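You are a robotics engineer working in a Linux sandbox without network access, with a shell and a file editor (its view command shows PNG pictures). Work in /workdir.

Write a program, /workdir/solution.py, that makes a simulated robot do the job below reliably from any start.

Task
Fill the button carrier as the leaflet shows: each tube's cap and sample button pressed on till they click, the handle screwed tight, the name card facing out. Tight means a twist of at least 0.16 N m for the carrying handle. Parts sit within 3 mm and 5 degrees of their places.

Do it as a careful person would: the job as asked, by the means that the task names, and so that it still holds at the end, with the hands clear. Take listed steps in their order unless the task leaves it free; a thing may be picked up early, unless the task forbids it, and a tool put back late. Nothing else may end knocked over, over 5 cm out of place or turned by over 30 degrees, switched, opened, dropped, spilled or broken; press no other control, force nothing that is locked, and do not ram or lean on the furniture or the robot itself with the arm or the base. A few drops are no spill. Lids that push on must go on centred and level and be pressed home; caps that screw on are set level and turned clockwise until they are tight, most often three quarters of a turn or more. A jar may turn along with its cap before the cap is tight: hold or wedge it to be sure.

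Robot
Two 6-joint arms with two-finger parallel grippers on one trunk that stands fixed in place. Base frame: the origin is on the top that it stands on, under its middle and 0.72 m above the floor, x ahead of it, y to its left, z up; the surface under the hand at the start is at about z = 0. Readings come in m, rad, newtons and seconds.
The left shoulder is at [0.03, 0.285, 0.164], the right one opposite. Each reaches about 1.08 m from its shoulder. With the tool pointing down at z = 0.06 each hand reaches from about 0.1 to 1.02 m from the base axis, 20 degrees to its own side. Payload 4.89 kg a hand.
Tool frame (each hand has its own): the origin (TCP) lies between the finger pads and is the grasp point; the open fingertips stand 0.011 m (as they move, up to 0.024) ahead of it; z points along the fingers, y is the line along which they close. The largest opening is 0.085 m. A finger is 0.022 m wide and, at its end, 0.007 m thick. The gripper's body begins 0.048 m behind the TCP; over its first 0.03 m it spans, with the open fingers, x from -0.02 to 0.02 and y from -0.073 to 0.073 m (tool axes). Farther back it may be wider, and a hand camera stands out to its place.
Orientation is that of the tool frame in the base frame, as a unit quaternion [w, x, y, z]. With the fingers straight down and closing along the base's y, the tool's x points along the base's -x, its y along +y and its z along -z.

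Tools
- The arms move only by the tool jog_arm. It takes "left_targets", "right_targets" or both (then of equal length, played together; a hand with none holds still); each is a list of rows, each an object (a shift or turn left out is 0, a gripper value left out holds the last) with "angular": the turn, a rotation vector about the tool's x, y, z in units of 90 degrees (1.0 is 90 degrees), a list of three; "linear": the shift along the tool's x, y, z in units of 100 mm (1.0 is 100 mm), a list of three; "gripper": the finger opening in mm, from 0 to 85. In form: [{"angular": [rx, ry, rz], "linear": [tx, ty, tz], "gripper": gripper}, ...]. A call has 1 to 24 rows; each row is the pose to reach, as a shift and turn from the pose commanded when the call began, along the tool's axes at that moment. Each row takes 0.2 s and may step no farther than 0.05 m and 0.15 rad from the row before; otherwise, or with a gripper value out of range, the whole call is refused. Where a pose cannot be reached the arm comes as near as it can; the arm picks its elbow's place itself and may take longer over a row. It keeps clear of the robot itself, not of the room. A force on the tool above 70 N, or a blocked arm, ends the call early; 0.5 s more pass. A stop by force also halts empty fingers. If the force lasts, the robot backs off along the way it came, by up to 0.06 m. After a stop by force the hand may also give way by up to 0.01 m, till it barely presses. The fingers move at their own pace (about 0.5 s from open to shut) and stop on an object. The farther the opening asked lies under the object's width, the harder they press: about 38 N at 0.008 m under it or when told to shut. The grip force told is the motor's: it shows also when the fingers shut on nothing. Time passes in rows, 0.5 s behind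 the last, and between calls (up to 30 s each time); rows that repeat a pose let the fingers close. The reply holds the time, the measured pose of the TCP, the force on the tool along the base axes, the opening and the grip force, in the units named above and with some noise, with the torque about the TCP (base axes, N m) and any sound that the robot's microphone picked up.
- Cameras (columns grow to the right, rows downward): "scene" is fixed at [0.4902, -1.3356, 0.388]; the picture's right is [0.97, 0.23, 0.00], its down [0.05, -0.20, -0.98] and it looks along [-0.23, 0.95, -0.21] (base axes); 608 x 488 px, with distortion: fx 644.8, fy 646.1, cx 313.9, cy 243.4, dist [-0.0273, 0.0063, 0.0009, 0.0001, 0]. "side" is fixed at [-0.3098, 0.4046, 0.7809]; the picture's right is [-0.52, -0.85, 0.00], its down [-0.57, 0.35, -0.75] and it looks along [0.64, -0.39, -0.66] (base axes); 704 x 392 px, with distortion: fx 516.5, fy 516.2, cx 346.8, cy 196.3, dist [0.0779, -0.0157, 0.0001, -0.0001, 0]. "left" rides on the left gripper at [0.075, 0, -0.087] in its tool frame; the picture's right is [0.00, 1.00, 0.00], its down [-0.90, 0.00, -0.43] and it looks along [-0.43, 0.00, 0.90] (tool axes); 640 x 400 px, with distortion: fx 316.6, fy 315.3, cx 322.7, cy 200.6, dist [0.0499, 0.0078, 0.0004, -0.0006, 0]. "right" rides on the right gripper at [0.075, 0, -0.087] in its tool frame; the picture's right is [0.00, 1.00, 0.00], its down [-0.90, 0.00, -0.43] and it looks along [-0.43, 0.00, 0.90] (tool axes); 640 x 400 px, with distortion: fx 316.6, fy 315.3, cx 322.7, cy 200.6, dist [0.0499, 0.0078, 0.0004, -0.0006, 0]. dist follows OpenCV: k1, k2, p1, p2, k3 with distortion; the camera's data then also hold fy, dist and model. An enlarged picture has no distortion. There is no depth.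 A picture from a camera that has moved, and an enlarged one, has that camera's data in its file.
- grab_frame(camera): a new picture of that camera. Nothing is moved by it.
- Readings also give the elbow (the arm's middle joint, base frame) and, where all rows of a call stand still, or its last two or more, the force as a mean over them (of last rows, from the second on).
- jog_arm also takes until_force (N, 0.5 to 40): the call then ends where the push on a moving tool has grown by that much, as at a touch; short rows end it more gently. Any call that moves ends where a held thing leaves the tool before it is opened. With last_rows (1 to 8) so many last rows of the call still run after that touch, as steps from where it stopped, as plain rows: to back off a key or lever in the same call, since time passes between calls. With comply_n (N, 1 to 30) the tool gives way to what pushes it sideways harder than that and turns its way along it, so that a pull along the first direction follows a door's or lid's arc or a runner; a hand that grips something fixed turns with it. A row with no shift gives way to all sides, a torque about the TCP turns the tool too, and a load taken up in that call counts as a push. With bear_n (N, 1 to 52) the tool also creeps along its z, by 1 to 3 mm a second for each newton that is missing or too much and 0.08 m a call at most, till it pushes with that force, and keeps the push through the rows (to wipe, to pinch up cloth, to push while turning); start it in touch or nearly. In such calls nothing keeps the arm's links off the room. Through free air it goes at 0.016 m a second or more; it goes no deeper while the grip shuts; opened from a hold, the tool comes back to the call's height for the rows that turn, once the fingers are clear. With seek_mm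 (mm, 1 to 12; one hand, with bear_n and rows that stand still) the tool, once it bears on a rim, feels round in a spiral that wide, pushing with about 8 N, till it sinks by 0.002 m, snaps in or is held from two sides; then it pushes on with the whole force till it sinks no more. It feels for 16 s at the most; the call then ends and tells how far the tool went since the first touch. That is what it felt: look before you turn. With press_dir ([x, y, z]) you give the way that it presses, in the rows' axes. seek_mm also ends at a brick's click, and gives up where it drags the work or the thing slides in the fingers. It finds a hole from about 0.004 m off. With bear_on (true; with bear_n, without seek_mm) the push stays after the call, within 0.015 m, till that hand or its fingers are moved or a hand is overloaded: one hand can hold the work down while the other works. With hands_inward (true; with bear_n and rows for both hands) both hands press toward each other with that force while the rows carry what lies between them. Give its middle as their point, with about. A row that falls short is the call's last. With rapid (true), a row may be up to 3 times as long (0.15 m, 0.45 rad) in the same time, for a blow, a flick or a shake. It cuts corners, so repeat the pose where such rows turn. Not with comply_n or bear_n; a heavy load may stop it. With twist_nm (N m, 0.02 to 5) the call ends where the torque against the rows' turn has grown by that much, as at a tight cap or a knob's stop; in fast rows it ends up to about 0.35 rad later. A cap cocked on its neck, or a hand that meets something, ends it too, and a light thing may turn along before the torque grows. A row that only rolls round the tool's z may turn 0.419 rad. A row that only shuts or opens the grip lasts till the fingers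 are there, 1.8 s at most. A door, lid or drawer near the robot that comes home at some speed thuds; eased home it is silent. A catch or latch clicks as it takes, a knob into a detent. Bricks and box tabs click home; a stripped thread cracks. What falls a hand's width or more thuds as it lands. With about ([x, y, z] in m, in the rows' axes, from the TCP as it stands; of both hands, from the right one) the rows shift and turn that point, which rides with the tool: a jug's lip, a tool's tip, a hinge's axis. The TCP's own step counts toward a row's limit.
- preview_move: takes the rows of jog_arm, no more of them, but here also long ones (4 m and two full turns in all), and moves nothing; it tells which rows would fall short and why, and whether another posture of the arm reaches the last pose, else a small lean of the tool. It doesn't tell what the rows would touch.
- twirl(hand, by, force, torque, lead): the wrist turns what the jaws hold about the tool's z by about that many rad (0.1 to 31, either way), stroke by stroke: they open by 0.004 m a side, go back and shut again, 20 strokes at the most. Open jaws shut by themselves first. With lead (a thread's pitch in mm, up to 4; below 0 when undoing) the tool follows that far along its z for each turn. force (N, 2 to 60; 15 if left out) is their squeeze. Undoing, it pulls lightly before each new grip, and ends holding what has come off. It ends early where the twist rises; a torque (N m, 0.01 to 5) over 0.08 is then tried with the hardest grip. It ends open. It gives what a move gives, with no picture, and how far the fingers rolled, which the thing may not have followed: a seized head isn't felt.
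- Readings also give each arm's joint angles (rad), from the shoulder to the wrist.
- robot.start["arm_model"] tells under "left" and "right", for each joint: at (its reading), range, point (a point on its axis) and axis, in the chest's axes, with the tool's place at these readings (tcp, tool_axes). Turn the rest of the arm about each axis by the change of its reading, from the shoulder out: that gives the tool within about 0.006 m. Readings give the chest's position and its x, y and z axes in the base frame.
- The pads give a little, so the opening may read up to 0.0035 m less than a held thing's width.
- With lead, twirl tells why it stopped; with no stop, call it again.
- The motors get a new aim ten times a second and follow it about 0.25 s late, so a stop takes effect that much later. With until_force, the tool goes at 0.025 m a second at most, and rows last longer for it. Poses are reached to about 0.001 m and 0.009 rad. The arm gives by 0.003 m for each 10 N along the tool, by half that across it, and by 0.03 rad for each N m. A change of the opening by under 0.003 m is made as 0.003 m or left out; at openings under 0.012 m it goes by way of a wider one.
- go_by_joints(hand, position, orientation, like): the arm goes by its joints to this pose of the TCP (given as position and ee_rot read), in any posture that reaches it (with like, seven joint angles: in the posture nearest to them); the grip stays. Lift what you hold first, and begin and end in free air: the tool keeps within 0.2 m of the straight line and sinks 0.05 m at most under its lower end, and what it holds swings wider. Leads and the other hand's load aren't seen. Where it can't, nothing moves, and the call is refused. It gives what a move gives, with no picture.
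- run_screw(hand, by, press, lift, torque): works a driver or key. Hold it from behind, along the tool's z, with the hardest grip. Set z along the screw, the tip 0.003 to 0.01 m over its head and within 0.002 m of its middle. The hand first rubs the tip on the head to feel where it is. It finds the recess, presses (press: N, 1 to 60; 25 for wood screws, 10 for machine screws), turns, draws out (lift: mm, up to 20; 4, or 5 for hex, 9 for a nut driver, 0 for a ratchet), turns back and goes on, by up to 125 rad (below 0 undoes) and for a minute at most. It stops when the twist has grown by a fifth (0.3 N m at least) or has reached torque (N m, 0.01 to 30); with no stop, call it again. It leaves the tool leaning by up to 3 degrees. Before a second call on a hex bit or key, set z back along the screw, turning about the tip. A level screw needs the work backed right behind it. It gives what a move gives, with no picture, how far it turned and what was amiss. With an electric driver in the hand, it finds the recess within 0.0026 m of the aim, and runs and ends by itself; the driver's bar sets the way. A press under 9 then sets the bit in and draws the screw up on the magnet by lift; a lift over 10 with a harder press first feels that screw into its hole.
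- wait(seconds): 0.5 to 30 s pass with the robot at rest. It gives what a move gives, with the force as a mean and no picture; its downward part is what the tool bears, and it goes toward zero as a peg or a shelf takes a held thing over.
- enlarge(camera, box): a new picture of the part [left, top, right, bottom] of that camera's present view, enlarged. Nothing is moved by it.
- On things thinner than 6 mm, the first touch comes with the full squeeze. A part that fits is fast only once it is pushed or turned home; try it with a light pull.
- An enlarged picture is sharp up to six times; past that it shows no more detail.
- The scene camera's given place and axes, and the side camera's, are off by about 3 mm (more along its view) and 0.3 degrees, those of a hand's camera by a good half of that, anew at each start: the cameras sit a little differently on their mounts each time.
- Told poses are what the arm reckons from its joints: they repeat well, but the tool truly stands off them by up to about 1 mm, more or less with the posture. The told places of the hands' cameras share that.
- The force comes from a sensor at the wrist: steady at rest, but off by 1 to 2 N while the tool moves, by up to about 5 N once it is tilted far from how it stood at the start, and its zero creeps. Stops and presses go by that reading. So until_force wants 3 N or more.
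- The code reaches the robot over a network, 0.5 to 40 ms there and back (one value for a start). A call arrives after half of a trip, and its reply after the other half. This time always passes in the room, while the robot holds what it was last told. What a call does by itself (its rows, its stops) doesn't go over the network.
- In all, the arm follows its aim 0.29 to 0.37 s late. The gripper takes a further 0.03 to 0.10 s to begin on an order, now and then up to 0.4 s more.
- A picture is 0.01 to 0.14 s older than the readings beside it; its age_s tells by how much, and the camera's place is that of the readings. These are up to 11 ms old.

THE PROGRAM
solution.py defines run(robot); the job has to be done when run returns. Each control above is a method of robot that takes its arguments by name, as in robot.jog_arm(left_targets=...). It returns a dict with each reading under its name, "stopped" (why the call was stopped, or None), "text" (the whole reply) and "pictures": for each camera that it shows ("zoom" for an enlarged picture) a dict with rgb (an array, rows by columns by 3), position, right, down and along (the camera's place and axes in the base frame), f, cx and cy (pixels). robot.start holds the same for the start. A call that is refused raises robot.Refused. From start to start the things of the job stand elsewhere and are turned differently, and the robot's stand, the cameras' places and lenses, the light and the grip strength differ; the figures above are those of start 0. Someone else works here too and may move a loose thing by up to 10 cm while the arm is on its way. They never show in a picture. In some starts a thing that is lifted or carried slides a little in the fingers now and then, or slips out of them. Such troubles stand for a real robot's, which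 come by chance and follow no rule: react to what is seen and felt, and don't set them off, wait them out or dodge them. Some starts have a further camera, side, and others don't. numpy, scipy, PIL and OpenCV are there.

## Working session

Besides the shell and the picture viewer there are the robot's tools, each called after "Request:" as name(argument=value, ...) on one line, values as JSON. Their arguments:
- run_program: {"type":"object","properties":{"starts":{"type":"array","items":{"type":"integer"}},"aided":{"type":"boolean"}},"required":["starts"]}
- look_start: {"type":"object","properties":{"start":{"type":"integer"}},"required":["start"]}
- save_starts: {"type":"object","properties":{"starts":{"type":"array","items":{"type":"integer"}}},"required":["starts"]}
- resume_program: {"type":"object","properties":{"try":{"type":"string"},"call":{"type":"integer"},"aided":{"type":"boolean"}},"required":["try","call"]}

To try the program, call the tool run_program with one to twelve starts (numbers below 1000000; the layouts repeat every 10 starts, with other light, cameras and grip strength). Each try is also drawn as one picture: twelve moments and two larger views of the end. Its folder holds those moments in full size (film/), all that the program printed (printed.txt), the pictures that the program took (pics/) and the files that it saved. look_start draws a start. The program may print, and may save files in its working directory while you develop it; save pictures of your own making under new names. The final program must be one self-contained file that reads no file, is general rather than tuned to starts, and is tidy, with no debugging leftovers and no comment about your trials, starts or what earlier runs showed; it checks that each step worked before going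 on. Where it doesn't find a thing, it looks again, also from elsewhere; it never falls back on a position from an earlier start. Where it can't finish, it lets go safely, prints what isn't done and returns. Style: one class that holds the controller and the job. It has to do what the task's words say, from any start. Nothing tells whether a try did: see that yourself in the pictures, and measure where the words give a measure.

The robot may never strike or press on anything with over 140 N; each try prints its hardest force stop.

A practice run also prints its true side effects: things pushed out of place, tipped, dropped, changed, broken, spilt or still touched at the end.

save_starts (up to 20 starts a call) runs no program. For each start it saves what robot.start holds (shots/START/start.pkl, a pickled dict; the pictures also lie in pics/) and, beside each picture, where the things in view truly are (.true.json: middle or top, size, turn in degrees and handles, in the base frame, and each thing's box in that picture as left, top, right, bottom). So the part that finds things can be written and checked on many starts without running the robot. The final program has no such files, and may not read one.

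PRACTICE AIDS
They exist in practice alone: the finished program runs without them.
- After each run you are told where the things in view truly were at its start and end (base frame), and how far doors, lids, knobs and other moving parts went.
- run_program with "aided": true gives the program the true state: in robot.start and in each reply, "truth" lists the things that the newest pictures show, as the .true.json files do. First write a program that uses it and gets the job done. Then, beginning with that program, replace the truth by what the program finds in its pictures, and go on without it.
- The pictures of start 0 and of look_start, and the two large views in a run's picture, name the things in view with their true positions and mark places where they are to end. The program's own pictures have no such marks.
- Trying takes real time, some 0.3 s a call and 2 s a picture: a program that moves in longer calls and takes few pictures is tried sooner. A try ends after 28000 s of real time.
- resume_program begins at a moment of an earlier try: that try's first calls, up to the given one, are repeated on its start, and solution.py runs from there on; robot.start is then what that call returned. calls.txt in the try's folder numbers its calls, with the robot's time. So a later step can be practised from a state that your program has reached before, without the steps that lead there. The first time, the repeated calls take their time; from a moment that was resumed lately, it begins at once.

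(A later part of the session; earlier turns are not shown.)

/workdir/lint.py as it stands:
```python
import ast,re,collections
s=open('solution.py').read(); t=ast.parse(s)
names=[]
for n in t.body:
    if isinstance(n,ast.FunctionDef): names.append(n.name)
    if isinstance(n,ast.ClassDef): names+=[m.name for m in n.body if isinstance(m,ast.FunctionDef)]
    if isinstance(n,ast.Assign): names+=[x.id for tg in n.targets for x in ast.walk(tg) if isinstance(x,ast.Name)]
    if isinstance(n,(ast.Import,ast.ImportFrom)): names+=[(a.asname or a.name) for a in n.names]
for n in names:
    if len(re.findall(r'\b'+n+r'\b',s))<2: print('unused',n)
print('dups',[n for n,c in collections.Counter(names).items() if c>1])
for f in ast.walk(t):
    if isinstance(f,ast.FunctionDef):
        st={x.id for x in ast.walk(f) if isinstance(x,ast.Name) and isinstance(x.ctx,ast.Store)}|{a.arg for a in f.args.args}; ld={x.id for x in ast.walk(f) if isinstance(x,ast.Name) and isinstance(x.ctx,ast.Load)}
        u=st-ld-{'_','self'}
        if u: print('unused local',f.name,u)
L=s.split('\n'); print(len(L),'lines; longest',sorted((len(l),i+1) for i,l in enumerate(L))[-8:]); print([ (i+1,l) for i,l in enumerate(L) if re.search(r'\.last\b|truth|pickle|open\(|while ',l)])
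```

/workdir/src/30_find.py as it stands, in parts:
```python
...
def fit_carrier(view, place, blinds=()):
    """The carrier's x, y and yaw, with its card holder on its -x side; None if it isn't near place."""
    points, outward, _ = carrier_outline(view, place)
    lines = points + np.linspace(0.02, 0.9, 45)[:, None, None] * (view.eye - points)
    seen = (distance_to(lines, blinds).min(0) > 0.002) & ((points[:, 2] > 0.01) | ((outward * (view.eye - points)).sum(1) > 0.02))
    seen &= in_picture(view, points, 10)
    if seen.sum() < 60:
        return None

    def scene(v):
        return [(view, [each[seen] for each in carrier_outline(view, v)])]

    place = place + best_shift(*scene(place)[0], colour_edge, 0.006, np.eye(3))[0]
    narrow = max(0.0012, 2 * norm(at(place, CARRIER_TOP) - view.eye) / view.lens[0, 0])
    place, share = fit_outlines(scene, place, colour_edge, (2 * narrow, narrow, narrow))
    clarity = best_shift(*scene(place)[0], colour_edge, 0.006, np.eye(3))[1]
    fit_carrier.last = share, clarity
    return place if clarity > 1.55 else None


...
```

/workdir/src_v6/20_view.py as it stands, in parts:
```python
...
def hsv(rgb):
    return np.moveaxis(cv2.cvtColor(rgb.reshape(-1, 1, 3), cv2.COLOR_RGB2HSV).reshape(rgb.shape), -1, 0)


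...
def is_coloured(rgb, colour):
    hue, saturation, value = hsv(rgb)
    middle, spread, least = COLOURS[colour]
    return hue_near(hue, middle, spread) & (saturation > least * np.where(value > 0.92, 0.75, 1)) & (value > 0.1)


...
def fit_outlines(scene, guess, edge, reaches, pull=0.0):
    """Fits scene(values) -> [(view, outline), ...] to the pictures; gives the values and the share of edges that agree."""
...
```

```bash
cd /workdir; python3 - <<'EOF'
def sub(path, old, new):
    s=open(path).read(); assert s.count(old)==1,(path,old[:60],s.count(old)); open(path,'w').write(s.replace(old,new))
F='src/30_find.py'; V='src/20_view.py'
sub(F,"    place, share = fit_outlines(scene, place, colour_edge, (2 * narrow, narrow, narrow))\n","    place = fit_outlines(scene, place, colour_edge, (2 * narrow, narrow, narrow))[0]\n")
sub(F,"fit_carrier.last = share, clarity","fit_carrier.last = clarity")
sub(V,'''    hue, saturation, value = hsv(rgb)
    return (saturation < 0.17) & (value > 0.42)''','''    _, saturation, value = hsv(rgb)
    return (saturation < 0.17) & (value > 0.42)''')
sub(V,'''    hue, saturation, value = hsv(rgb)
    return saturation < 0.48''','''    return hsv(rgb)[1] < 0.48''')
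sub(V,'''    hue, saturation, value = hsv(rgb)
    return (saturation < 0.17) & (value > 0.25)''','''    _, saturation, value = hsv(rgb)
    return (saturation < 0.17) & (value > 0.25)''')
EOF
./mk.sh final; python3 lint.py | head -5; cp solution.py final_1.py; cp -r src src_v7
```

```text
unused __init__
dups []
unused local rate_poses {'score'}
2009 lines; longest [(143, 1602), (144, 534), (144, 1557), (146, 1577), (148, 627), (151, 798), (152, 1612), (156, 1461)]
[(213, '    while way[-1] != first:'), (539, '    while score.max() > 0.55 and len(found) < 12:'), (859, '# fingertips reach past that point, the height of its top in the carrier, and that height while its place is looked at.'), (1106, '            while path[0] != 0:'), (1910, '        while len(twists) < 12 and (len(twists) < 2 or min(twists[-2:]) < 1.3 * TIGHT):')]
```

Request:
run_program(starts=[80,81,82,83,84,85,86,87,88,89])

```text
start 80: the program ran to its end; ended at 1113 s after 452 calls; force stops 0; side effects: none; picture: runs/045_start80/film.png
truly, at the start (base frame, m): pink button tube middle [0.281, 0.287, 0.053], turned -105.0 degrees; yellow button tube middle [0.33, 0.203, 0.053], turned -105.0 degrees; teal button tube middle [0.263, 0.221, 0.053], turned -105.0 degrees; blue button tube middle [0.366, 0.334, 0.053], turned -105.0 degrees; purple button tube middle [0.299, 0.353, 0.053], turned -105.0 degrees; orange button tube middle [0.348, 0.269, 0.053], turned -105.0 degrees; name card middle [0.099, 0.274, 0.033], turned -98.0 degrees; pink cap middle [0.224, -0.29, 0.01], turned 165.0 degrees; pink sample button middle [0.302, -0.297, 0.018], turned -177.0 degrees; yellow cap middle [0.168, -0.373, 0.01], turned -160.0 degrees; yellow sample button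 middle [0.307, -0.396, 0.018], turned -177.0 degrees; teal cap middle [0.232, -0.169, 0.01], turned -173.0 degrees; teal sample button middle [0.299, -0.247, 0.018], turned -177.0 degrees; blue cap middle [0.092, -0.276, 0.01], turned 170.0 degrees; blue sample button middle [0.31, -0.446, 0.018], turned -177.0 degrees; purple cap middle [0.238, -0.352, 0.01], turned -180.0 degrees
truly, at the end (base frame, m): pink button tube middle [0.252, 0.043, 0.056], turned -151.0 degrees; yellow button tube middle [0.252, -0.026, 0.056], turned -135.0 degrees; teal button tube middle [0.252, -0.094, 0.056], turned -149.0 degrees; blue button tube middle [0.168, 0.042, 0.056], turned -166.0 degrees; purple button tube middle [0.168, -0.026, 0.056], turned -180.0 degrees; orange button tube middle [0.167, -0.093, 0.056], turned -167.0 degrees; name card middle [0.127, -0.025, 0.034], turned -90.0 degrees; pink cap middle [0.252, 0.043, 0.101], turned 180.0 degrees; pink sample button middle [0.252, 0.043, 0.111], turned -161.0 degrees; yellow cap middle [0.252, -0.026, 0.101], turned 139.0 degrees; yellow sample button middle [0.252, -0.026, 0.111], turned -161.0 degrees; teal cap middle [0.252, -0.094, 0.101], turned -173.0 degrees; teal sample button middle [0.252, -0.094, 0.111], turned -176.0 degrees; blue cap middle [0.168, 0.042, 0.101], turned -174.0 degrees; blue sample button middle [0.168, 0.042, 0.111], turned -101.0 degrees; purple cap middle [0.168, -0.026, 0.101], turned -165.0 degrees

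start 81: the program ran to its end; ended at 1454 s after 564 calls; force stops 0; side effects: none; picture: runs/045_start81/film.png
truly, at the start (base frame, m): pink button tube middle [0.266, 0.218, 0.053], turned -81.0 degrees; yellow button tube middle [0.346, 0.162, 0.053], turned -81.0 degrees; teal button tube middle [0.277, 0.15, 0.053], turned -81.0 degrees; blue button tube middle [0.324, 0.296, 0.053], turned -81.0 degrees; purple button tube middle [0.255, 0.285, 0.053], turned -81.0 degrees; orange button tube middle [0.335, 0.229, 0.053], turned -81.0 degrees; name card middle [0.04, 0.277, 0.033], turned -75.0 degrees; pink cap middle [0.216, -0.307, 0.01], turned 176.0 degrees; pink sample button middle [0.3, -0.306, 0.018], turned 176.0 degrees; yellow cap middle [0.075, -0.297, 0.01], turned -160.0 degrees; yellow sample button middle [0.293, -0.406, 0.018], turned 176.0 degrees; teal cap middle [0.219, -0.229, 0.01], turned -179.0 degrees; teal sample button middle [0.303, -0.256, 0.018], turned 176.0 degrees; blue cap middle [0.08, -0.195, 0.01], turned 154.0 degrees; blue sample button middle [0.29, -0.456, 0.018], turned 176.0 degrees; purple cap middle [0.21, -0.413, 0.01], turned 153.0 degrees
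truly, at the end (base frame, m): pink button tube middle [0.252, 0.042, 0.056], turned -112.0 degrees; yellow button tube middle [0.252, -0.025, 0.056], turned -109.0 degrees; teal button tube middle [0.251, -0.094, 0.056], turned -111.0 degrees; blue button tube middle [0.168, 0.042, 0.056], turned -141.0 degrees; purple button tube middle [0.167, -0.026, 0.056], turned -141.0 degrees; orange button tube middle [0.167, -0.093, 0.056], turned -125.0 degrees; name card middle [0.127, -0.026, 0.034], turned -90.0 degrees; pink cap middle [0.252, 0.042, 0.101], turned -151.0 degrees; pink sample button middle [0.252, 0.042, 0.111], turned -169.0 degrees; yellow cap middle [0.252, -0.025, 0.101], turned -27.0 degrees; yellow sample button middle [0.252, -0.025, 0.111], turned -170.0 degrees; teal cap middle [0.251, -0.094, 0.101], turned -164.0 degrees; teal sample button middle [0.251, -0.094, 0.111], turned 169.0 degrees; blue cap middle [0.168, 0.042, 0.101], turned 168.0 degrees; blue sample button middle [0.168, 0.042, 0.111], turned -111.0 degrees; purple cap middle [0.167, -0.026, 0.101], turned 63.0 degrees
Trying again: the pink cap is not in the fingers
Trying again: the purple button is not in the fingers
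Left out: the purple button is not to be seen
Not done: purple button

start 82: the program ran to its end; ended at 1347 s after 553 calls; force stops 0; side effects: none; picture: runs/045_start82/film.png
truly, at the start (base frame, m): pink button tube middle [0.331, 0.257, 0.053], turned -64.0 degrees; yellow button tube middle [0.424, 0.227, 0.053], turned -64.0 degrees; teal button tube middle [0.361, 0.196, 0.053], turned -64.0 degrees; blue button tube middle [0.363, 0.349, 0.053], turned -64.0 degrees; purple button tube middle [0.301, 0.318, 0.053], turned -64.0 degrees; orange button tube middle [0.393, 0.288, 0.053], turned -64.0 degrees; name card middle [0.044, 0.242, 0.033], turned -97.0 degrees; pink cap middle [0.221, -0.299, 0.01], turned -175.0 degrees; pink sample button middle [0.33, -0.227, 0.018], turned -176.0 degrees; yellow cap middle [0.07, -0.309, 0.01], turned 158.0 degrees; yellow sample button middle [0.337, -0.326, 0.018], turned -176.0 degrees; teal cap middle [0.094, -0.201, 0.01], turned -143.0 degrees; teal sample button middle [0.326, -0.177, 0.018], turned -176.0 degrees; blue cap middle [0.241, -0.239, 0.01], turned -167.0 degrees; blue sample button middle [0.34, -0.376, 0.018], turned -176.0 degrees; purple cap middle [0.139, -0.303, 0.01], turned 176.0 degrees
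truly, at the end (base frame, m): pink button tube middle [0.252, 0.043, 0.056], turned -109.0 degrees; yellow button tube middle [0.252, -0.025, 0.056], turned -108.0 degrees; teal button tube middle [0.252, -0.094, 0.056], turned -109.0 degrees; blue button tube middle [0.168, 0.042, 0.056], turned -124.0 degrees; purple button tube middle [0.167, -0.026, 0.056], turned -124.0 degrees; orange button tube middle [0.167, -0.093, 0.056], turned -124.0 degrees; name card middle [0.045, 0.251, 0.025], turned -96.0 degrees; pink cap middle [0.252, 0.043, 0.101], turned -160.0 degrees; pink sample button middle [0.252, 0.043, 0.111], turned -161.0 degrees; yellow cap middle [0.252, -0.025, 0.101], turned -66.0 degrees; yellow sample button middle [0.252, -0.025, 0.111], turned -161.0 degrees; teal cap middle [0.252, -0.094, 0.101], turned -128.0 degrees; teal sample button middle [0.252, -0.094, 0.111], turned -176.0 degrees; blue cap middle [0.168, 0.042, 0.101], turned -152.0 degrees; blue sample button middle [0.168, 0.042, 0.111], turned -176.0 degrees; purple cap middle [0.167, -0.026, 0.101], turned -169.0 degrees
Trying again: the card doesn't go in
Left out: the card is not to be seen
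Not done: card

start 83: the program ran to its end; ended at 1690 s after 708 calls; force stops 0; side effects: none; picture: runs/045_start83/film.png
truly, at the start (base frame, m): pink button tube middle [0.294, 0.259, 0.053], turned -108.0 degrees; yellow button tube middle [0.339, 0.172, 0.053], turned -108.0 degrees; teal button tube middle [0.273, 0.194, 0.053], turned -108.0 degrees; blue button tube middle [0.381, 0.302, 0.053], turned -108.0 degrees; purple button tube middle [0.315, 0.323, 0.053], turned -108.0 degrees; orange button tube middle [0.36, 0.237, 0.053], turned -108.0 degrees; name card middle [0.168, 0.355, 0.033], turned -97.0 degrees; pink cap middle [0.228, -0.3, 0.01], turned 153.0 degrees; pink sample button middle [0.314, -0.329, 0.018], turned -177.0 degrees; yellow cap middle [0.164, -0.369, 0.01], turned 153.0 degrees; yellow sample button middle [0.32, -0.428, 0.018], turned -177.0 degrees; teal cap middle [0.218, -0.175, 0.01], turned -177.0 degrees; teal sample button middle [0.311, -0.279, 0.018], turned -177.0 degrees; blue cap middle [0.05, -0.219, 0.01], turned -177.0 degrees; blue sample button middle [0.322, -0.478, 0.018], turned -177.0 degrees; purple cap middle [0.225, -0.391, 0.01], turned -177.0 degrees
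truly, at the end (base frame, m): pink button tube middle [0.252, 0.042, 0.056], turned -149.0 degrees; yellow button tube middle [0.252, -0.026, 0.056], turned -138.0 degrees; teal button tube middle [0.252, -0.094, 0.056], turned -137.0 degrees; blue button tube middle [0.167, 0.042, 0.056], turned -169.0 degrees; purple button tube middle [0.168, -0.026, 0.056], turned -108.0 degrees; orange button tube middle [0.168, -0.094, 0.056], turned -108.0 degrees; name card middle [0.127, -0.026, 0.034], turned -90.0 degrees; pink cap middle [0.252, 0.042, 0.101], turned 168.0 degrees; pink sample button middle [0.252, 0.042, 0.111], turned -169.0 degrees; yellow cap middle [0.252, -0.026, 0.101], turned 93.0 degrees; yellow sample button middle [0.252, -0.026, 0.111], turned -160.0 degrees; teal cap middle [0.252, -0.094, 0.101], turned -177.0 degrees; teal sample button middle [0.252, -0.094, 0.111], turned -177.0 degrees; blue cap middle [0.167, 0.042, 0.101], turned -147.0 degrees; blue sample button middle [0.167, 0.042, 0.111], turned -72.0 degrees; purple cap middle [0.168, -0.026, 0.101], turned -162.0 degrees
Trying again: the pink button doesn't go in
Trying again: no hand gets to the handle

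start 84: the program ran to its end; ended at 1324 s after 521 calls; force stops 0; side effects: none; picture: runs/045_start84/film.png
truly, at the start (base frame, m): pink button tube middle [0.31, 0.264, 0.053], turned -101.0 degrees; yellow button tube middle [0.366, 0.184, 0.053], turned -101.0 degrees; teal button tube middle [0.297, 0.197, 0.053], turned -101.0 degrees; blue button tube middle [0.392, 0.317, 0.053], turned -101.0 degrees; purple button tube middle [0.323, 0.331, 0.053], turned -101.0 degrees; orange button tube middle [0.379, 0.25, 0.053], turned -101.0 degrees; name card middle [-0.025, 0.281, 0.033], turned -93.0 degrees; pink cap middle [0.167, -0.208, 0.01], turned -175.0 degrees; pink sample button middle [0.263, -0.166, 0.018], turned 175.0 degrees; yellow cap middle [0.055, -0.281, 0.01], turned 166.0 degrees; yellow sample button middle [0.255, -0.266, 0.018], turned 175.0 degrees; teal cap middle [0.162, -0.099, 0.01], turned 170.0 degrees; teal sample button middle [0.267, -0.116, 0.018], turned 175.0 degrees; blue cap middle [0.067, -0.205, 0.01], turned -179.0 degrees; blue sample button middle [0.251, -0.316, 0.018], turned 175.0 degrees; purple cap middle [0.141, -0.301, 0.01], turned -158.0 degrees
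truly, at the end (base frame, m): pink button tube middle [0.202, 0.143, 0.056], turned 164.0 degrees; yellow button tube middle [0.202, 0.075, 0.056], turned -100.0 degrees; teal button tube middle [0.202, 0.007, 0.056], turned -101.0 degrees; blue button tube middle [0.118, 0.143, 0.056], turned -86.0 degrees; purple button tube middle [0.118, 0.075, 0.056], turned -101.0 degrees; orange button tube middle [0.118, 0.008, 0.056], turned -86.0 degrees; name card middle [0.076, 0.076, 0.034], turned -90.0 degrees; pink cap middle [0.202, 0.143, 0.101], turned -146.0 degrees; pink sample button middle [0.202, 0.143, 0.111], turned -161.0 degrees; yellow cap middle [0.202, 0.075, 0.101], turned -75.0 degrees; yellow sample button middle [0.202, 0.075, 0.111], turned -168.0 degrees; teal cap middle [0.202, 0.007, 0.101], turned -176.0 degrees; teal sample button middle [0.202, 0.007, 0.111], turned 175.0 degrees; blue cap middle [0.118, 0.143, 0.101], turned -149.0 degrees; blue sample button middle [0.118, 0.143, 0.111], turned -169.0 degrees; purple cap middle [0.118, 0.075, 0.101], turned -147.0 degrees
Trying again: the pink tube is not in the fingers

start 85: the program ran to its end; ended at 1511 s after 660 calls; force stops 0; side effects: none; picture: runs/045_start85/film.png
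truly, at the start (base frame, m): pink button tube middle [0.276, 0.249, 0.053], turned -58.0 degrees; yellow button tube middle [0.371, 0.229, 0.053], turned -58.0 degrees; teal button tube middle [0.312, 0.191, 0.053], turned -58.0 degrees; blue button tube middle [0.299, 0.344, 0.053], turned -58.0 degrees; purple button tube middle [0.24, 0.307, 0.053], turned -58.0 degrees; orange button tube middle [0.335, 0.286, 0.053], turned -58.0 degrees; name card middle [0.097, 0.234, 0.033], turned -128.0 degrees; pink cap middle [0.213, -0.302, 0.01], turned 178.0 degrees; pink sample button middle [0.309, -0.35, 0.018], turned 175.0 degrees; yellow cap middle [0.023, -0.301, 0.01], turned -175.0 degrees; yellow sample button middle [0.3, -0.45, 0.018], turned 175.0 degrees; teal cap middle [0.332, -0.115, 0.01], turned 162.0 degrees; teal sample button middle [0.313, -0.3, 0.018], turned 175.0 degrees; blue cap middle [0.079, -0.315, 0.01], turned 175.0 degrees; blue sample button middle [0.296, -0.5, 0.018], turned 175.0 degrees; purple cap middle [0.149, -0.322, 0.01], turned -179.0 degrees
truly, at the end (base frame, m): pink button tube middle [0.252, 0.043, 0.056], turned -88.0 degrees; yellow button tube middle [0.252, -0.025, 0.056], turned -101.0 degrees; teal button tube middle [0.252, -0.093, 0.056], turned -88.0 degrees; blue button tube middle [0.167, 0.042, 0.056], turned -134.0 degrees; purple button tube middle [0.168, -0.025, 0.056], turned -77.0 degrees; orange button tube middle [0.167, -0.093, 0.056], turned -73.0 degrees; name card middle [0.127, -0.025, 0.034], turned -90.0 degrees; pink cap middle [0.252, 0.043, 0.101], turned -152.0 degrees; pink sample button middle [0.252, 0.043, 0.111], turned -169.0 degrees; yellow cap middle [0.252, -0.025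, 0.101], turned -48.0 degrees; yellow sample button middle [0.252, -0.025, 0.111], turned 48.0 degrees; teal cap middle [0.252, -0.093, 0.101], turned 163.0 degrees; teal sample button middle [0.252, -0.093, 0.111], turned 174.0 degrees; blue cap middle [0.167, 0.042, 0.101], turned -31.0 degrees; blue sample button middle [0.167, 0.042, 0.111], turned -63.0 degrees; purple cap middle [0.168, -0.025, 0.101], turned 106.0 degrees
Trying again: no hand has room for the blue cap
Trying again: the blue button doesn't go in

start 86: the program ran to its end; ended at 1844 s after 765 calls; force stops 0; side effects: tubes orange button does not stay where it was left; picture: runs/045_start86/film.png
truly, at the start (base frame, m): pink button tube middle [0.28, 0.255, 0.053], turned -94.0 degrees; yellow button tube middle [0.345, 0.182, 0.053], turned -94.0 degrees; teal button tube middle [0.275, 0.187, 0.053], turned -94.0 degrees; blue button tube middle [0.355, 0.317, 0.053], turned -94.0 degrees; purple button tube middle [0.286, 0.323, 0.053], turned -94.0 degrees; orange button tube middle [0.35, 0.249, 0.053], turned -94.0 degrees; name card middle [0.049, 0.228, 0.033], turned -92.0 degrees; pink cap middle [0.255, -0.298, 0.01], turned -180.0 degrees; pink sample button middle [0.335, -0.321, 0.018], turned 179.0 degrees; yellow cap middle [0.064, -0.309, 0.01], turned 152.0 degrees; yellow sample button middle [0.333, -0.421, 0.018], turned 179.0 degrees; teal cap middle [0.1, -0.244, 0.01], turned -177.0 degrees; teal sample button middle [0.335, -0.271, 0.018], turned 179.0 degrees; blue cap middle [0.198, -0.301, 0.01], turned 176.0 degrees; blue sample button middle [0.332, -0.471, 0.018], turned 179.0 degrees; purple cap middle [0.257, -0.405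, 0.01], turned -160.0 degrees
truly, at the end (base frame, m): pink button tube middle [0.252, 0.042, 0.056], turned -125.0 degrees; yellow button tube middle [0.252, -0.025, 0.056], turned -125.0 degrees; teal button tube middle [0.252, -0.094, 0.056], turned -126.0 degrees; blue button tube middle [0.168, 0.043, 0.056], turned -156.0 degrees; purple button tube middle [0.168, -0.026, 0.056], turned -169.0 degrees; orange button tube middle [0.167, -0.093, 0.056], turned -154.0 degrees; name card middle [0.127, -0.025, 0.034], turned -90.0 degrees; pink cap middle [0.252, 0.042, 0.101], turned -164.0 degrees; pink sample button middle [0.252, 0.042, 0.111], turned 41.0 degrees; yellow cap middle [0.252, -0.025, 0.101], turned -121.0 degrees; yellow sample button middle [0.252, -0.025, 0.111], turned -105.0 degrees; teal cap middle [0.252, -0.094, 0.101], turned -163.0 degrees; teal sample button middle [0.252, -0.094, 0.111], turned -148.0 degrees; blue cap middle [0.168, 0.043, 0.101], turned -169.0 degrees; blue sample button middle [0.168, 0.043, 0.111], turned -93.0 degrees; purple cap middle [0.168, -0.026, 0.101], turned -145.0 degrees
Trying again: the yellow cap is not in the fingers
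Trying again: the pink button is not in the fingers
Trying again: the pink button doesn't go in
Trying again: the orange button is not in the fingers
Left out: the orange button is not to be seen
Not done: orange button

start 87: the program ran to its end; ended at 1082 s after 450 calls; force stops 0; side effects: none; picture: runs/045_start87/film.png
truly, at the start (base frame, m): pink button tube middle [0.313, 0.254, 0.053], turned -95.0 degrees; yellow button tube middle [0.377, 0.181, 0.053], turned -95.0 degrees; teal button tube middle [0.308, 0.187, 0.053], turned -95.0 degrees; blue button tube middle [0.388, 0.317, 0.053], turned -95.0 degrees; purple button tube middle [0.318, 0.322, 0.053], turned -95.0 degrees; orange button tube middle [0.383, 0.249, 0.053], turned -95.0 degrees; name card middle [0.222, 0.389, 0.033], turned -97.0 degrees; pink cap middle [0.23, -0.274, 0.01], turned -178.0 degrees; pink sample button middle [0.298, -0.269, 0.018], turned 177.0 degrees; yellow cap middle [0.171, -0.359, 0.01], turned 161.0 degrees; yellow sample button middle [0.292, -0.369, 0.018], turned 177.0 degrees; teal cap middle [0.217, -0.165, 0.01], turned -175.0 degrees; teal sample button middle [0.301, -0.219, 0.018], turned 177.0 degrees; blue cap middle [0.074, -0.25, 0.01], turned -179.0 degrees; blue sample button middle [0.29, -0.419, 0.018], turned 177.0 degrees; purple cap middle [0.233, -0.33, 0.01], turned 180.0 degrees
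truly, at the end (base frame, m): pink button tube middle [0.252, 0.093, 0.056], turned -126.0 degrees; yellow button tube middle [0.252, 0.025, 0.056], turned -123.0 degrees; teal button tube middle [0.252, -0.044, 0.056], turned -125.0 degrees; blue button tube middle [0.168, 0.092, 0.056], turned -155.0 degrees; purple button tube middle [0.168, 0.024, 0.056], turned -154.0 degrees; orange button tube middle [0.168, -0.044, 0.056], turned -154.0 degrees; name card middle [0.127, 0.025, 0.034], turned -90.0 degrees; pink cap middle [0.252, 0.093, 0.101], turned -148.0 degrees; pink sample button middle [0.252, 0.093, 0.111], turned -140.0 degrees; yellow cap middle [0.252, 0.025, 0.101], turned 86.0 degrees; yellow sample button middle [0.252, 0.025, 0.111], turned -168.0 degrees; teal cap middle [0.252, -0.044, 0.101], turned -161.0 degrees; teal sample button middle [0.252, -0.044, 0.111], turned 176.0 degrees; blue cap middle [0.168, 0.092, 0.101], turned -149.0 degrees; blue sample button middle [0.168, 0.092, 0.111], turned -169.0 degrees; purple cap middle [0.168, 0.024, 0.101], turned -180.0 degrees

start 88: the program ran to its end; ended at 1133 s after 453 calls; force stops 0; side effects: none; picture: runs/045_start88/film.png
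truly, at the start (base frame, m): pink button tube middle [0.257, 0.397, 0.053], turned -111.0 degrees; yellow button tube middle [0.299, 0.309, 0.053], turned -111.0 degrees; teal button tube middle [0.233, 0.334, 0.053], turned -111.0 degrees; blue button tube middle [0.346, 0.437, 0.053], turned -111.0 degrees; purple button tube middle [0.281, 0.461, 0.053], turned -111.0 degrees; orange button tube middle [0.323, 0.373, 0.053], turned -111.0 degrees; name card middle [-0.051, 0.285, 0.033], turned -63.0 degrees; pink cap middle [0.194, -0.211, 0.01], turned 171.0 degrees; pink sample button middle [0.262, -0.222, 0.018], turned 177.0 degrees; yellow cap middle [0.015, -0.306, 0.01], turned 162.0 degrees; yellow sample button middle [0.257, -0.322, 0.018], turned 177.0 degrees; teal cap middle [0.192, -0.134, 0.01], turned -174.0 degrees; teal sample button middle [0.264, -0.173, 0.018], turned 177.0 degrees; blue cap middle [0.111, -0.199, 0.01], turned -150.0 degrees; blue sample button middle [0.255, -0.372, 0.018], turned 177.0 degrees; purple cap middle [0.163, -0.299, 0.01], turned 170.0 degrees
truly, at the end (base frame, m): pink button tube middle [0.202, 0.142, 0.056], turned -111.0 degrees; yellow button tube middle [0.202, 0.074, 0.056], turned -111.0 degrees; teal button tube middle [0.202, 0.006, 0.056], turned -126.0 degrees; blue button tube middle [0.118, 0.142, 0.056], turned 173.0 degrees; purple button tube middle [0.118, 0.074, 0.056], turned 145.0 degrees; orange button tube middle [0.118, 0.007, 0.056], turned 159.0 degrees; name card middle [0.077, 0.075, 0.034], turned -90.0 degrees; pink cap middle [0.202, 0.142, 0.101], turned -159.0 degrees; pink sample button middle [0.202, 0.142, 0.111], turned -139.0 degrees; yellow cap middle [0.202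, 0.074, 0.101], turned -93.0 degrees; yellow sample button middle [0.202, 0.074, 0.111], turned -166.0 degrees; teal cap middle [0.202, 0.006, 0.101], turned -160.0 degrees; teal sample button middle [0.202, 0.006, 0.111], turned 177.0 degrees; blue cap middle [0.118, 0.142, 0.101], turned -121.0 degrees; blue sample button middle [0.118, 0.142, 0.111], turned -167.0 degrees; purple cap middle [0.118, 0.074, 0.101], turned -176.0 degrees

start 89: the program ran to its end; ended at 1223 s after 510 calls; force stops 0; side effects: none; picture: runs/045_start89/film.png
truly, at the start (base frame, m): pink button tube middle [0.298, 0.303, 0.053], turned -124.0 degrees; yellow button tube middle [0.318, 0.207, 0.053], turned -124.0 degrees; teal button tube middle [0.26, 0.246, 0.053], turned -124.0 degrees; blue button tube middle [0.394, 0.321, 0.053], turned -124.0 degrees; purple button tube middle [0.336, 0.359, 0.053], turned -124.0 degrees; orange button tube middle [0.356, 0.264, 0.053], turned -124.0 degrees; name card middle [-0.011, 0.275, 0.033], turned -54.0 degrees; pink cap middle [0.227, -0.322, 0.01], turned -179.0 degrees; pink sample button middle [0.304, -0.321, 0.018], turned -176.0 degrees; yellow cap middle [0.164, -0.373, 0.01], turned 145.0 degrees; yellow sample button middle [0.312, -0.421, 0.018], turned -176.0 degrees; teal cap middle [0.333, -0.132, 0.01], turned -150.0 degrees; teal sample button middle [0.3, -0.272, 0.018], turned -176.0 degrees; blue cap middle [0.211, -0.189, 0.01], turned -173.0 degrees; blue sample button middle [0.315, -0.471, 0.018], turned -176.0 degrees; purple cap middle [0.234, -0.38, 0.01], turned 180.0 degrees
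truly, at the end (base frame, m): pink button tube middle [0.251, 0.042, 0.056], turned -169.0 degrees; yellow button tube middle [0.251, -0.025, 0.056], turned -153.0 degrees; teal button tube middle [0.251, -0.094, 0.056], turned -169.0 degrees; blue button tube middle [0.168, 0.043, 0.056], turned 175.0 degrees; purple button tube middle [0.167, -0.026, 0.056], turned 162.0 degrees; orange button tube middle [0.168, -0.093, 0.056], turned 175.0 degrees; name card middle [0.126, -0.026, 0.034], turned -90.0 degrees; pink cap middle [0.251, 0.042, 0.101], turned -149.0 degrees; pink sample button middle [0.251, 0.042, 0.111], turned -160.0 degrees; yellow cap middle [0.251, -0.025, 0.101], turned 85.0 degrees; yellow sample button middle [0.251, -0.025, 0.111], turned -160.0 degrees; teal cap middle [0.251, -0.094, 0.101], turned -150.0 degrees; teal sample button middle [0.251, -0.094, 0.111], turned -175.0 degrees; blue cap middle [0.168, 0.043, 0.101], turned -158.0 degrees; blue sample button middle [0.168, 0.043, 0.111], turned -71.0 degrees; purple cap middle [0.167, -0.026, 0.101], turned -165.0 degrees
```

```bash
cd /workdir; ls runs/045_start82 runs/045_start82/film; ls runs/045_start82/pics | wc -l; head -5 runs/045_start82/calls.txt; grep -n -i "left the tool" runs/045*/calls.txt | cut -c1-250
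```

```text
runs/045_start82:
calls.txt
film
film.png
pics
printed.txt
solution.py

runs/045_start82/film:
00_0s.png
01_44s.png
02_94s.png
03_138s.png
04_199s.png
05_323s.png
06_447s.png
07_688s.png
08_811s.png
09_963s.png
10_1185s.png
11_1347s.png
262
1 1.5 s jog_arm
2 4.4 s jog_arm
3 4.4 s grab_frame
4 7.7 s jog_arm
5 7.8 s grab_frame
```

View /workdir/runs/045_start82/film.png

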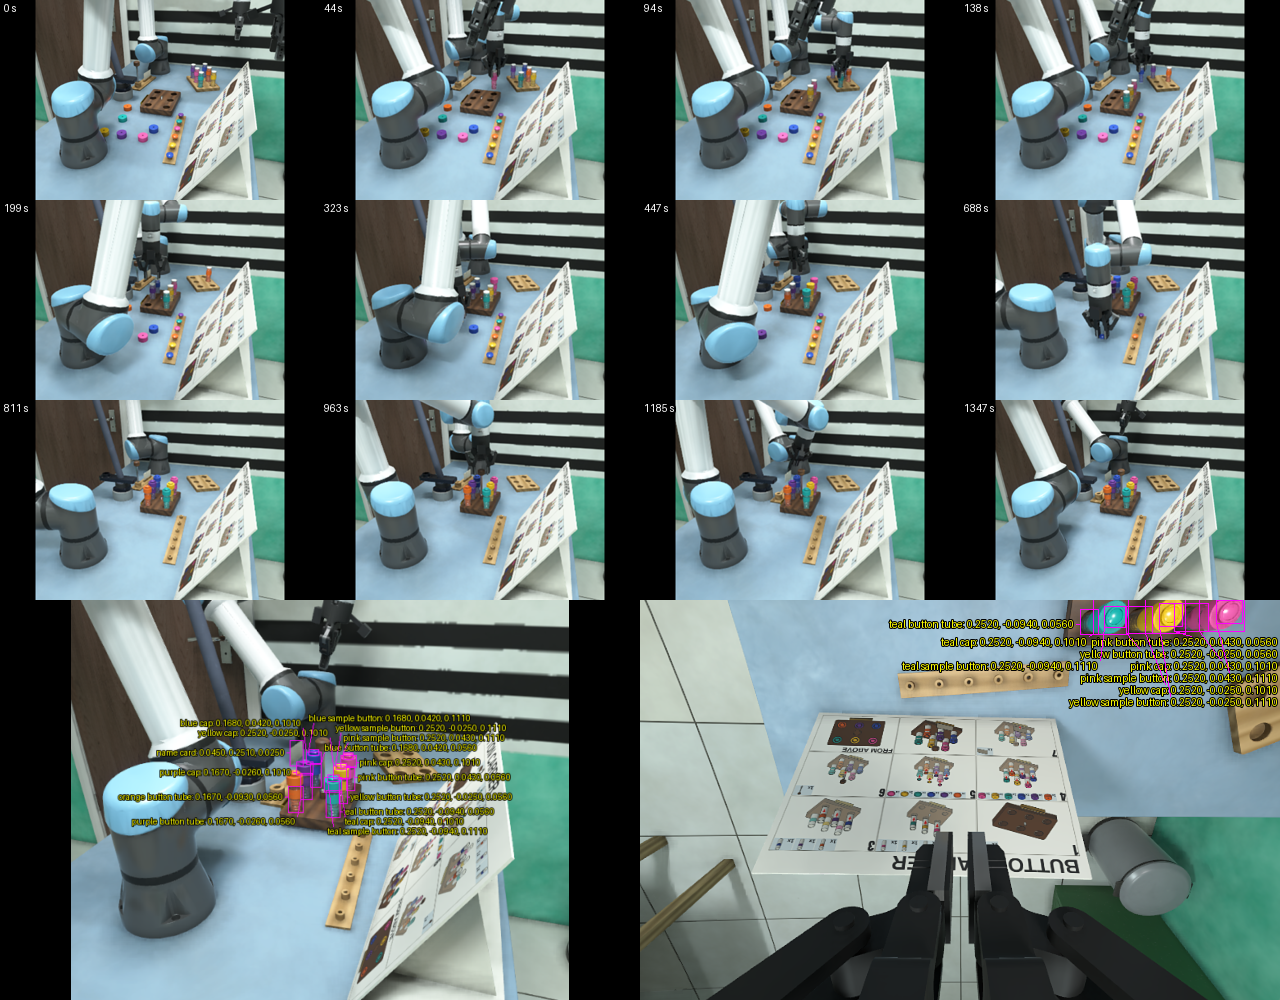

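```bash
cd /workdir; ls; wc -l src/*.py; cat mk.sh
```

```text
base0.py
bound.pkl
d1.txt
d2.txt
d8.py
dev.py
devlog.py
dry.py
dryc.py
exp1.py
exp2.py
exp3.py
exp_collect.py
fail4.pkl
fail5.pkl
fail8.pkl
final_1.py
hcases.pkl
holdcases.pkl
holdcases2.pkl
holds.pkl
lg.sh
lib.py
lint.py
meas.py
mk.sh
mont.py
old_carrier.py
pics
runs
rv.py
shots
solution.py
src
src_v1
src_v2
src_v3
src_v4
src_v5
src_v6
src_v7
start0
t1.py
t10.py
t11.py
t12.py
t13.py
t14.py
t15.py
t16.py
t17.py
t18.py
t19.py
t2.py
t20.py
t21.py
t22.py
t23.py
t24.py
t25.py
t26.py
t27.py
t28.py
t29.py
t3.py
t30.py
t31.py
t32.py
t33.py
t34.py
t35.py
t36.py
t37.py
t38.py
t39.py
t4.py
t40.py
t41.py
t42.py
t43.py
t44.py
t45.py
t46.py
t47.py
t48.py
t49.py
t5.py
t50.py
t51.py
t52.py
t53.py
t54.py
t55.py
t56.py
t57.py
t58.py
t59.py
t6.py
t60.py
t61.py
t62.py
t63.py
t64.py
t65.py
t66.py
t67.py
t68.py
t69.py
t7.py
t70.py
t71.py
t72.py
t73.py
t74.py
t75.py
t76.py
t8.py
t9.py
v
x.py
x_card.py
x_drop.py
x_harness.py
x_mast.py
x_way.py
    13 src/00_head.py
   218 src/10_geom.py
   245 src/20_view.py
   264 src/30_find.py
   121 src/35_fallen.py
   124 src/40_parts.py
   293 src/50_motion.py
   740 src/60_job.py
  2018 total
#!/bin/bash
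# mk.sh dev [run part] [extra.py] | final
cd /workdir
if [ "$1" = final ]; then cat src/*.py | grep -v '^ *[a-z_]*\.last = \|^ *self\.located = ' > solution.py; else cat src/*.py devlog.py > solution.py; [ -n "$2" ] && echo "RESUME=('$2','$3')" >> solution.py; fi
[ -n "$4" ] && cat $4 >> solution.py
python3 -c "import solution"
```

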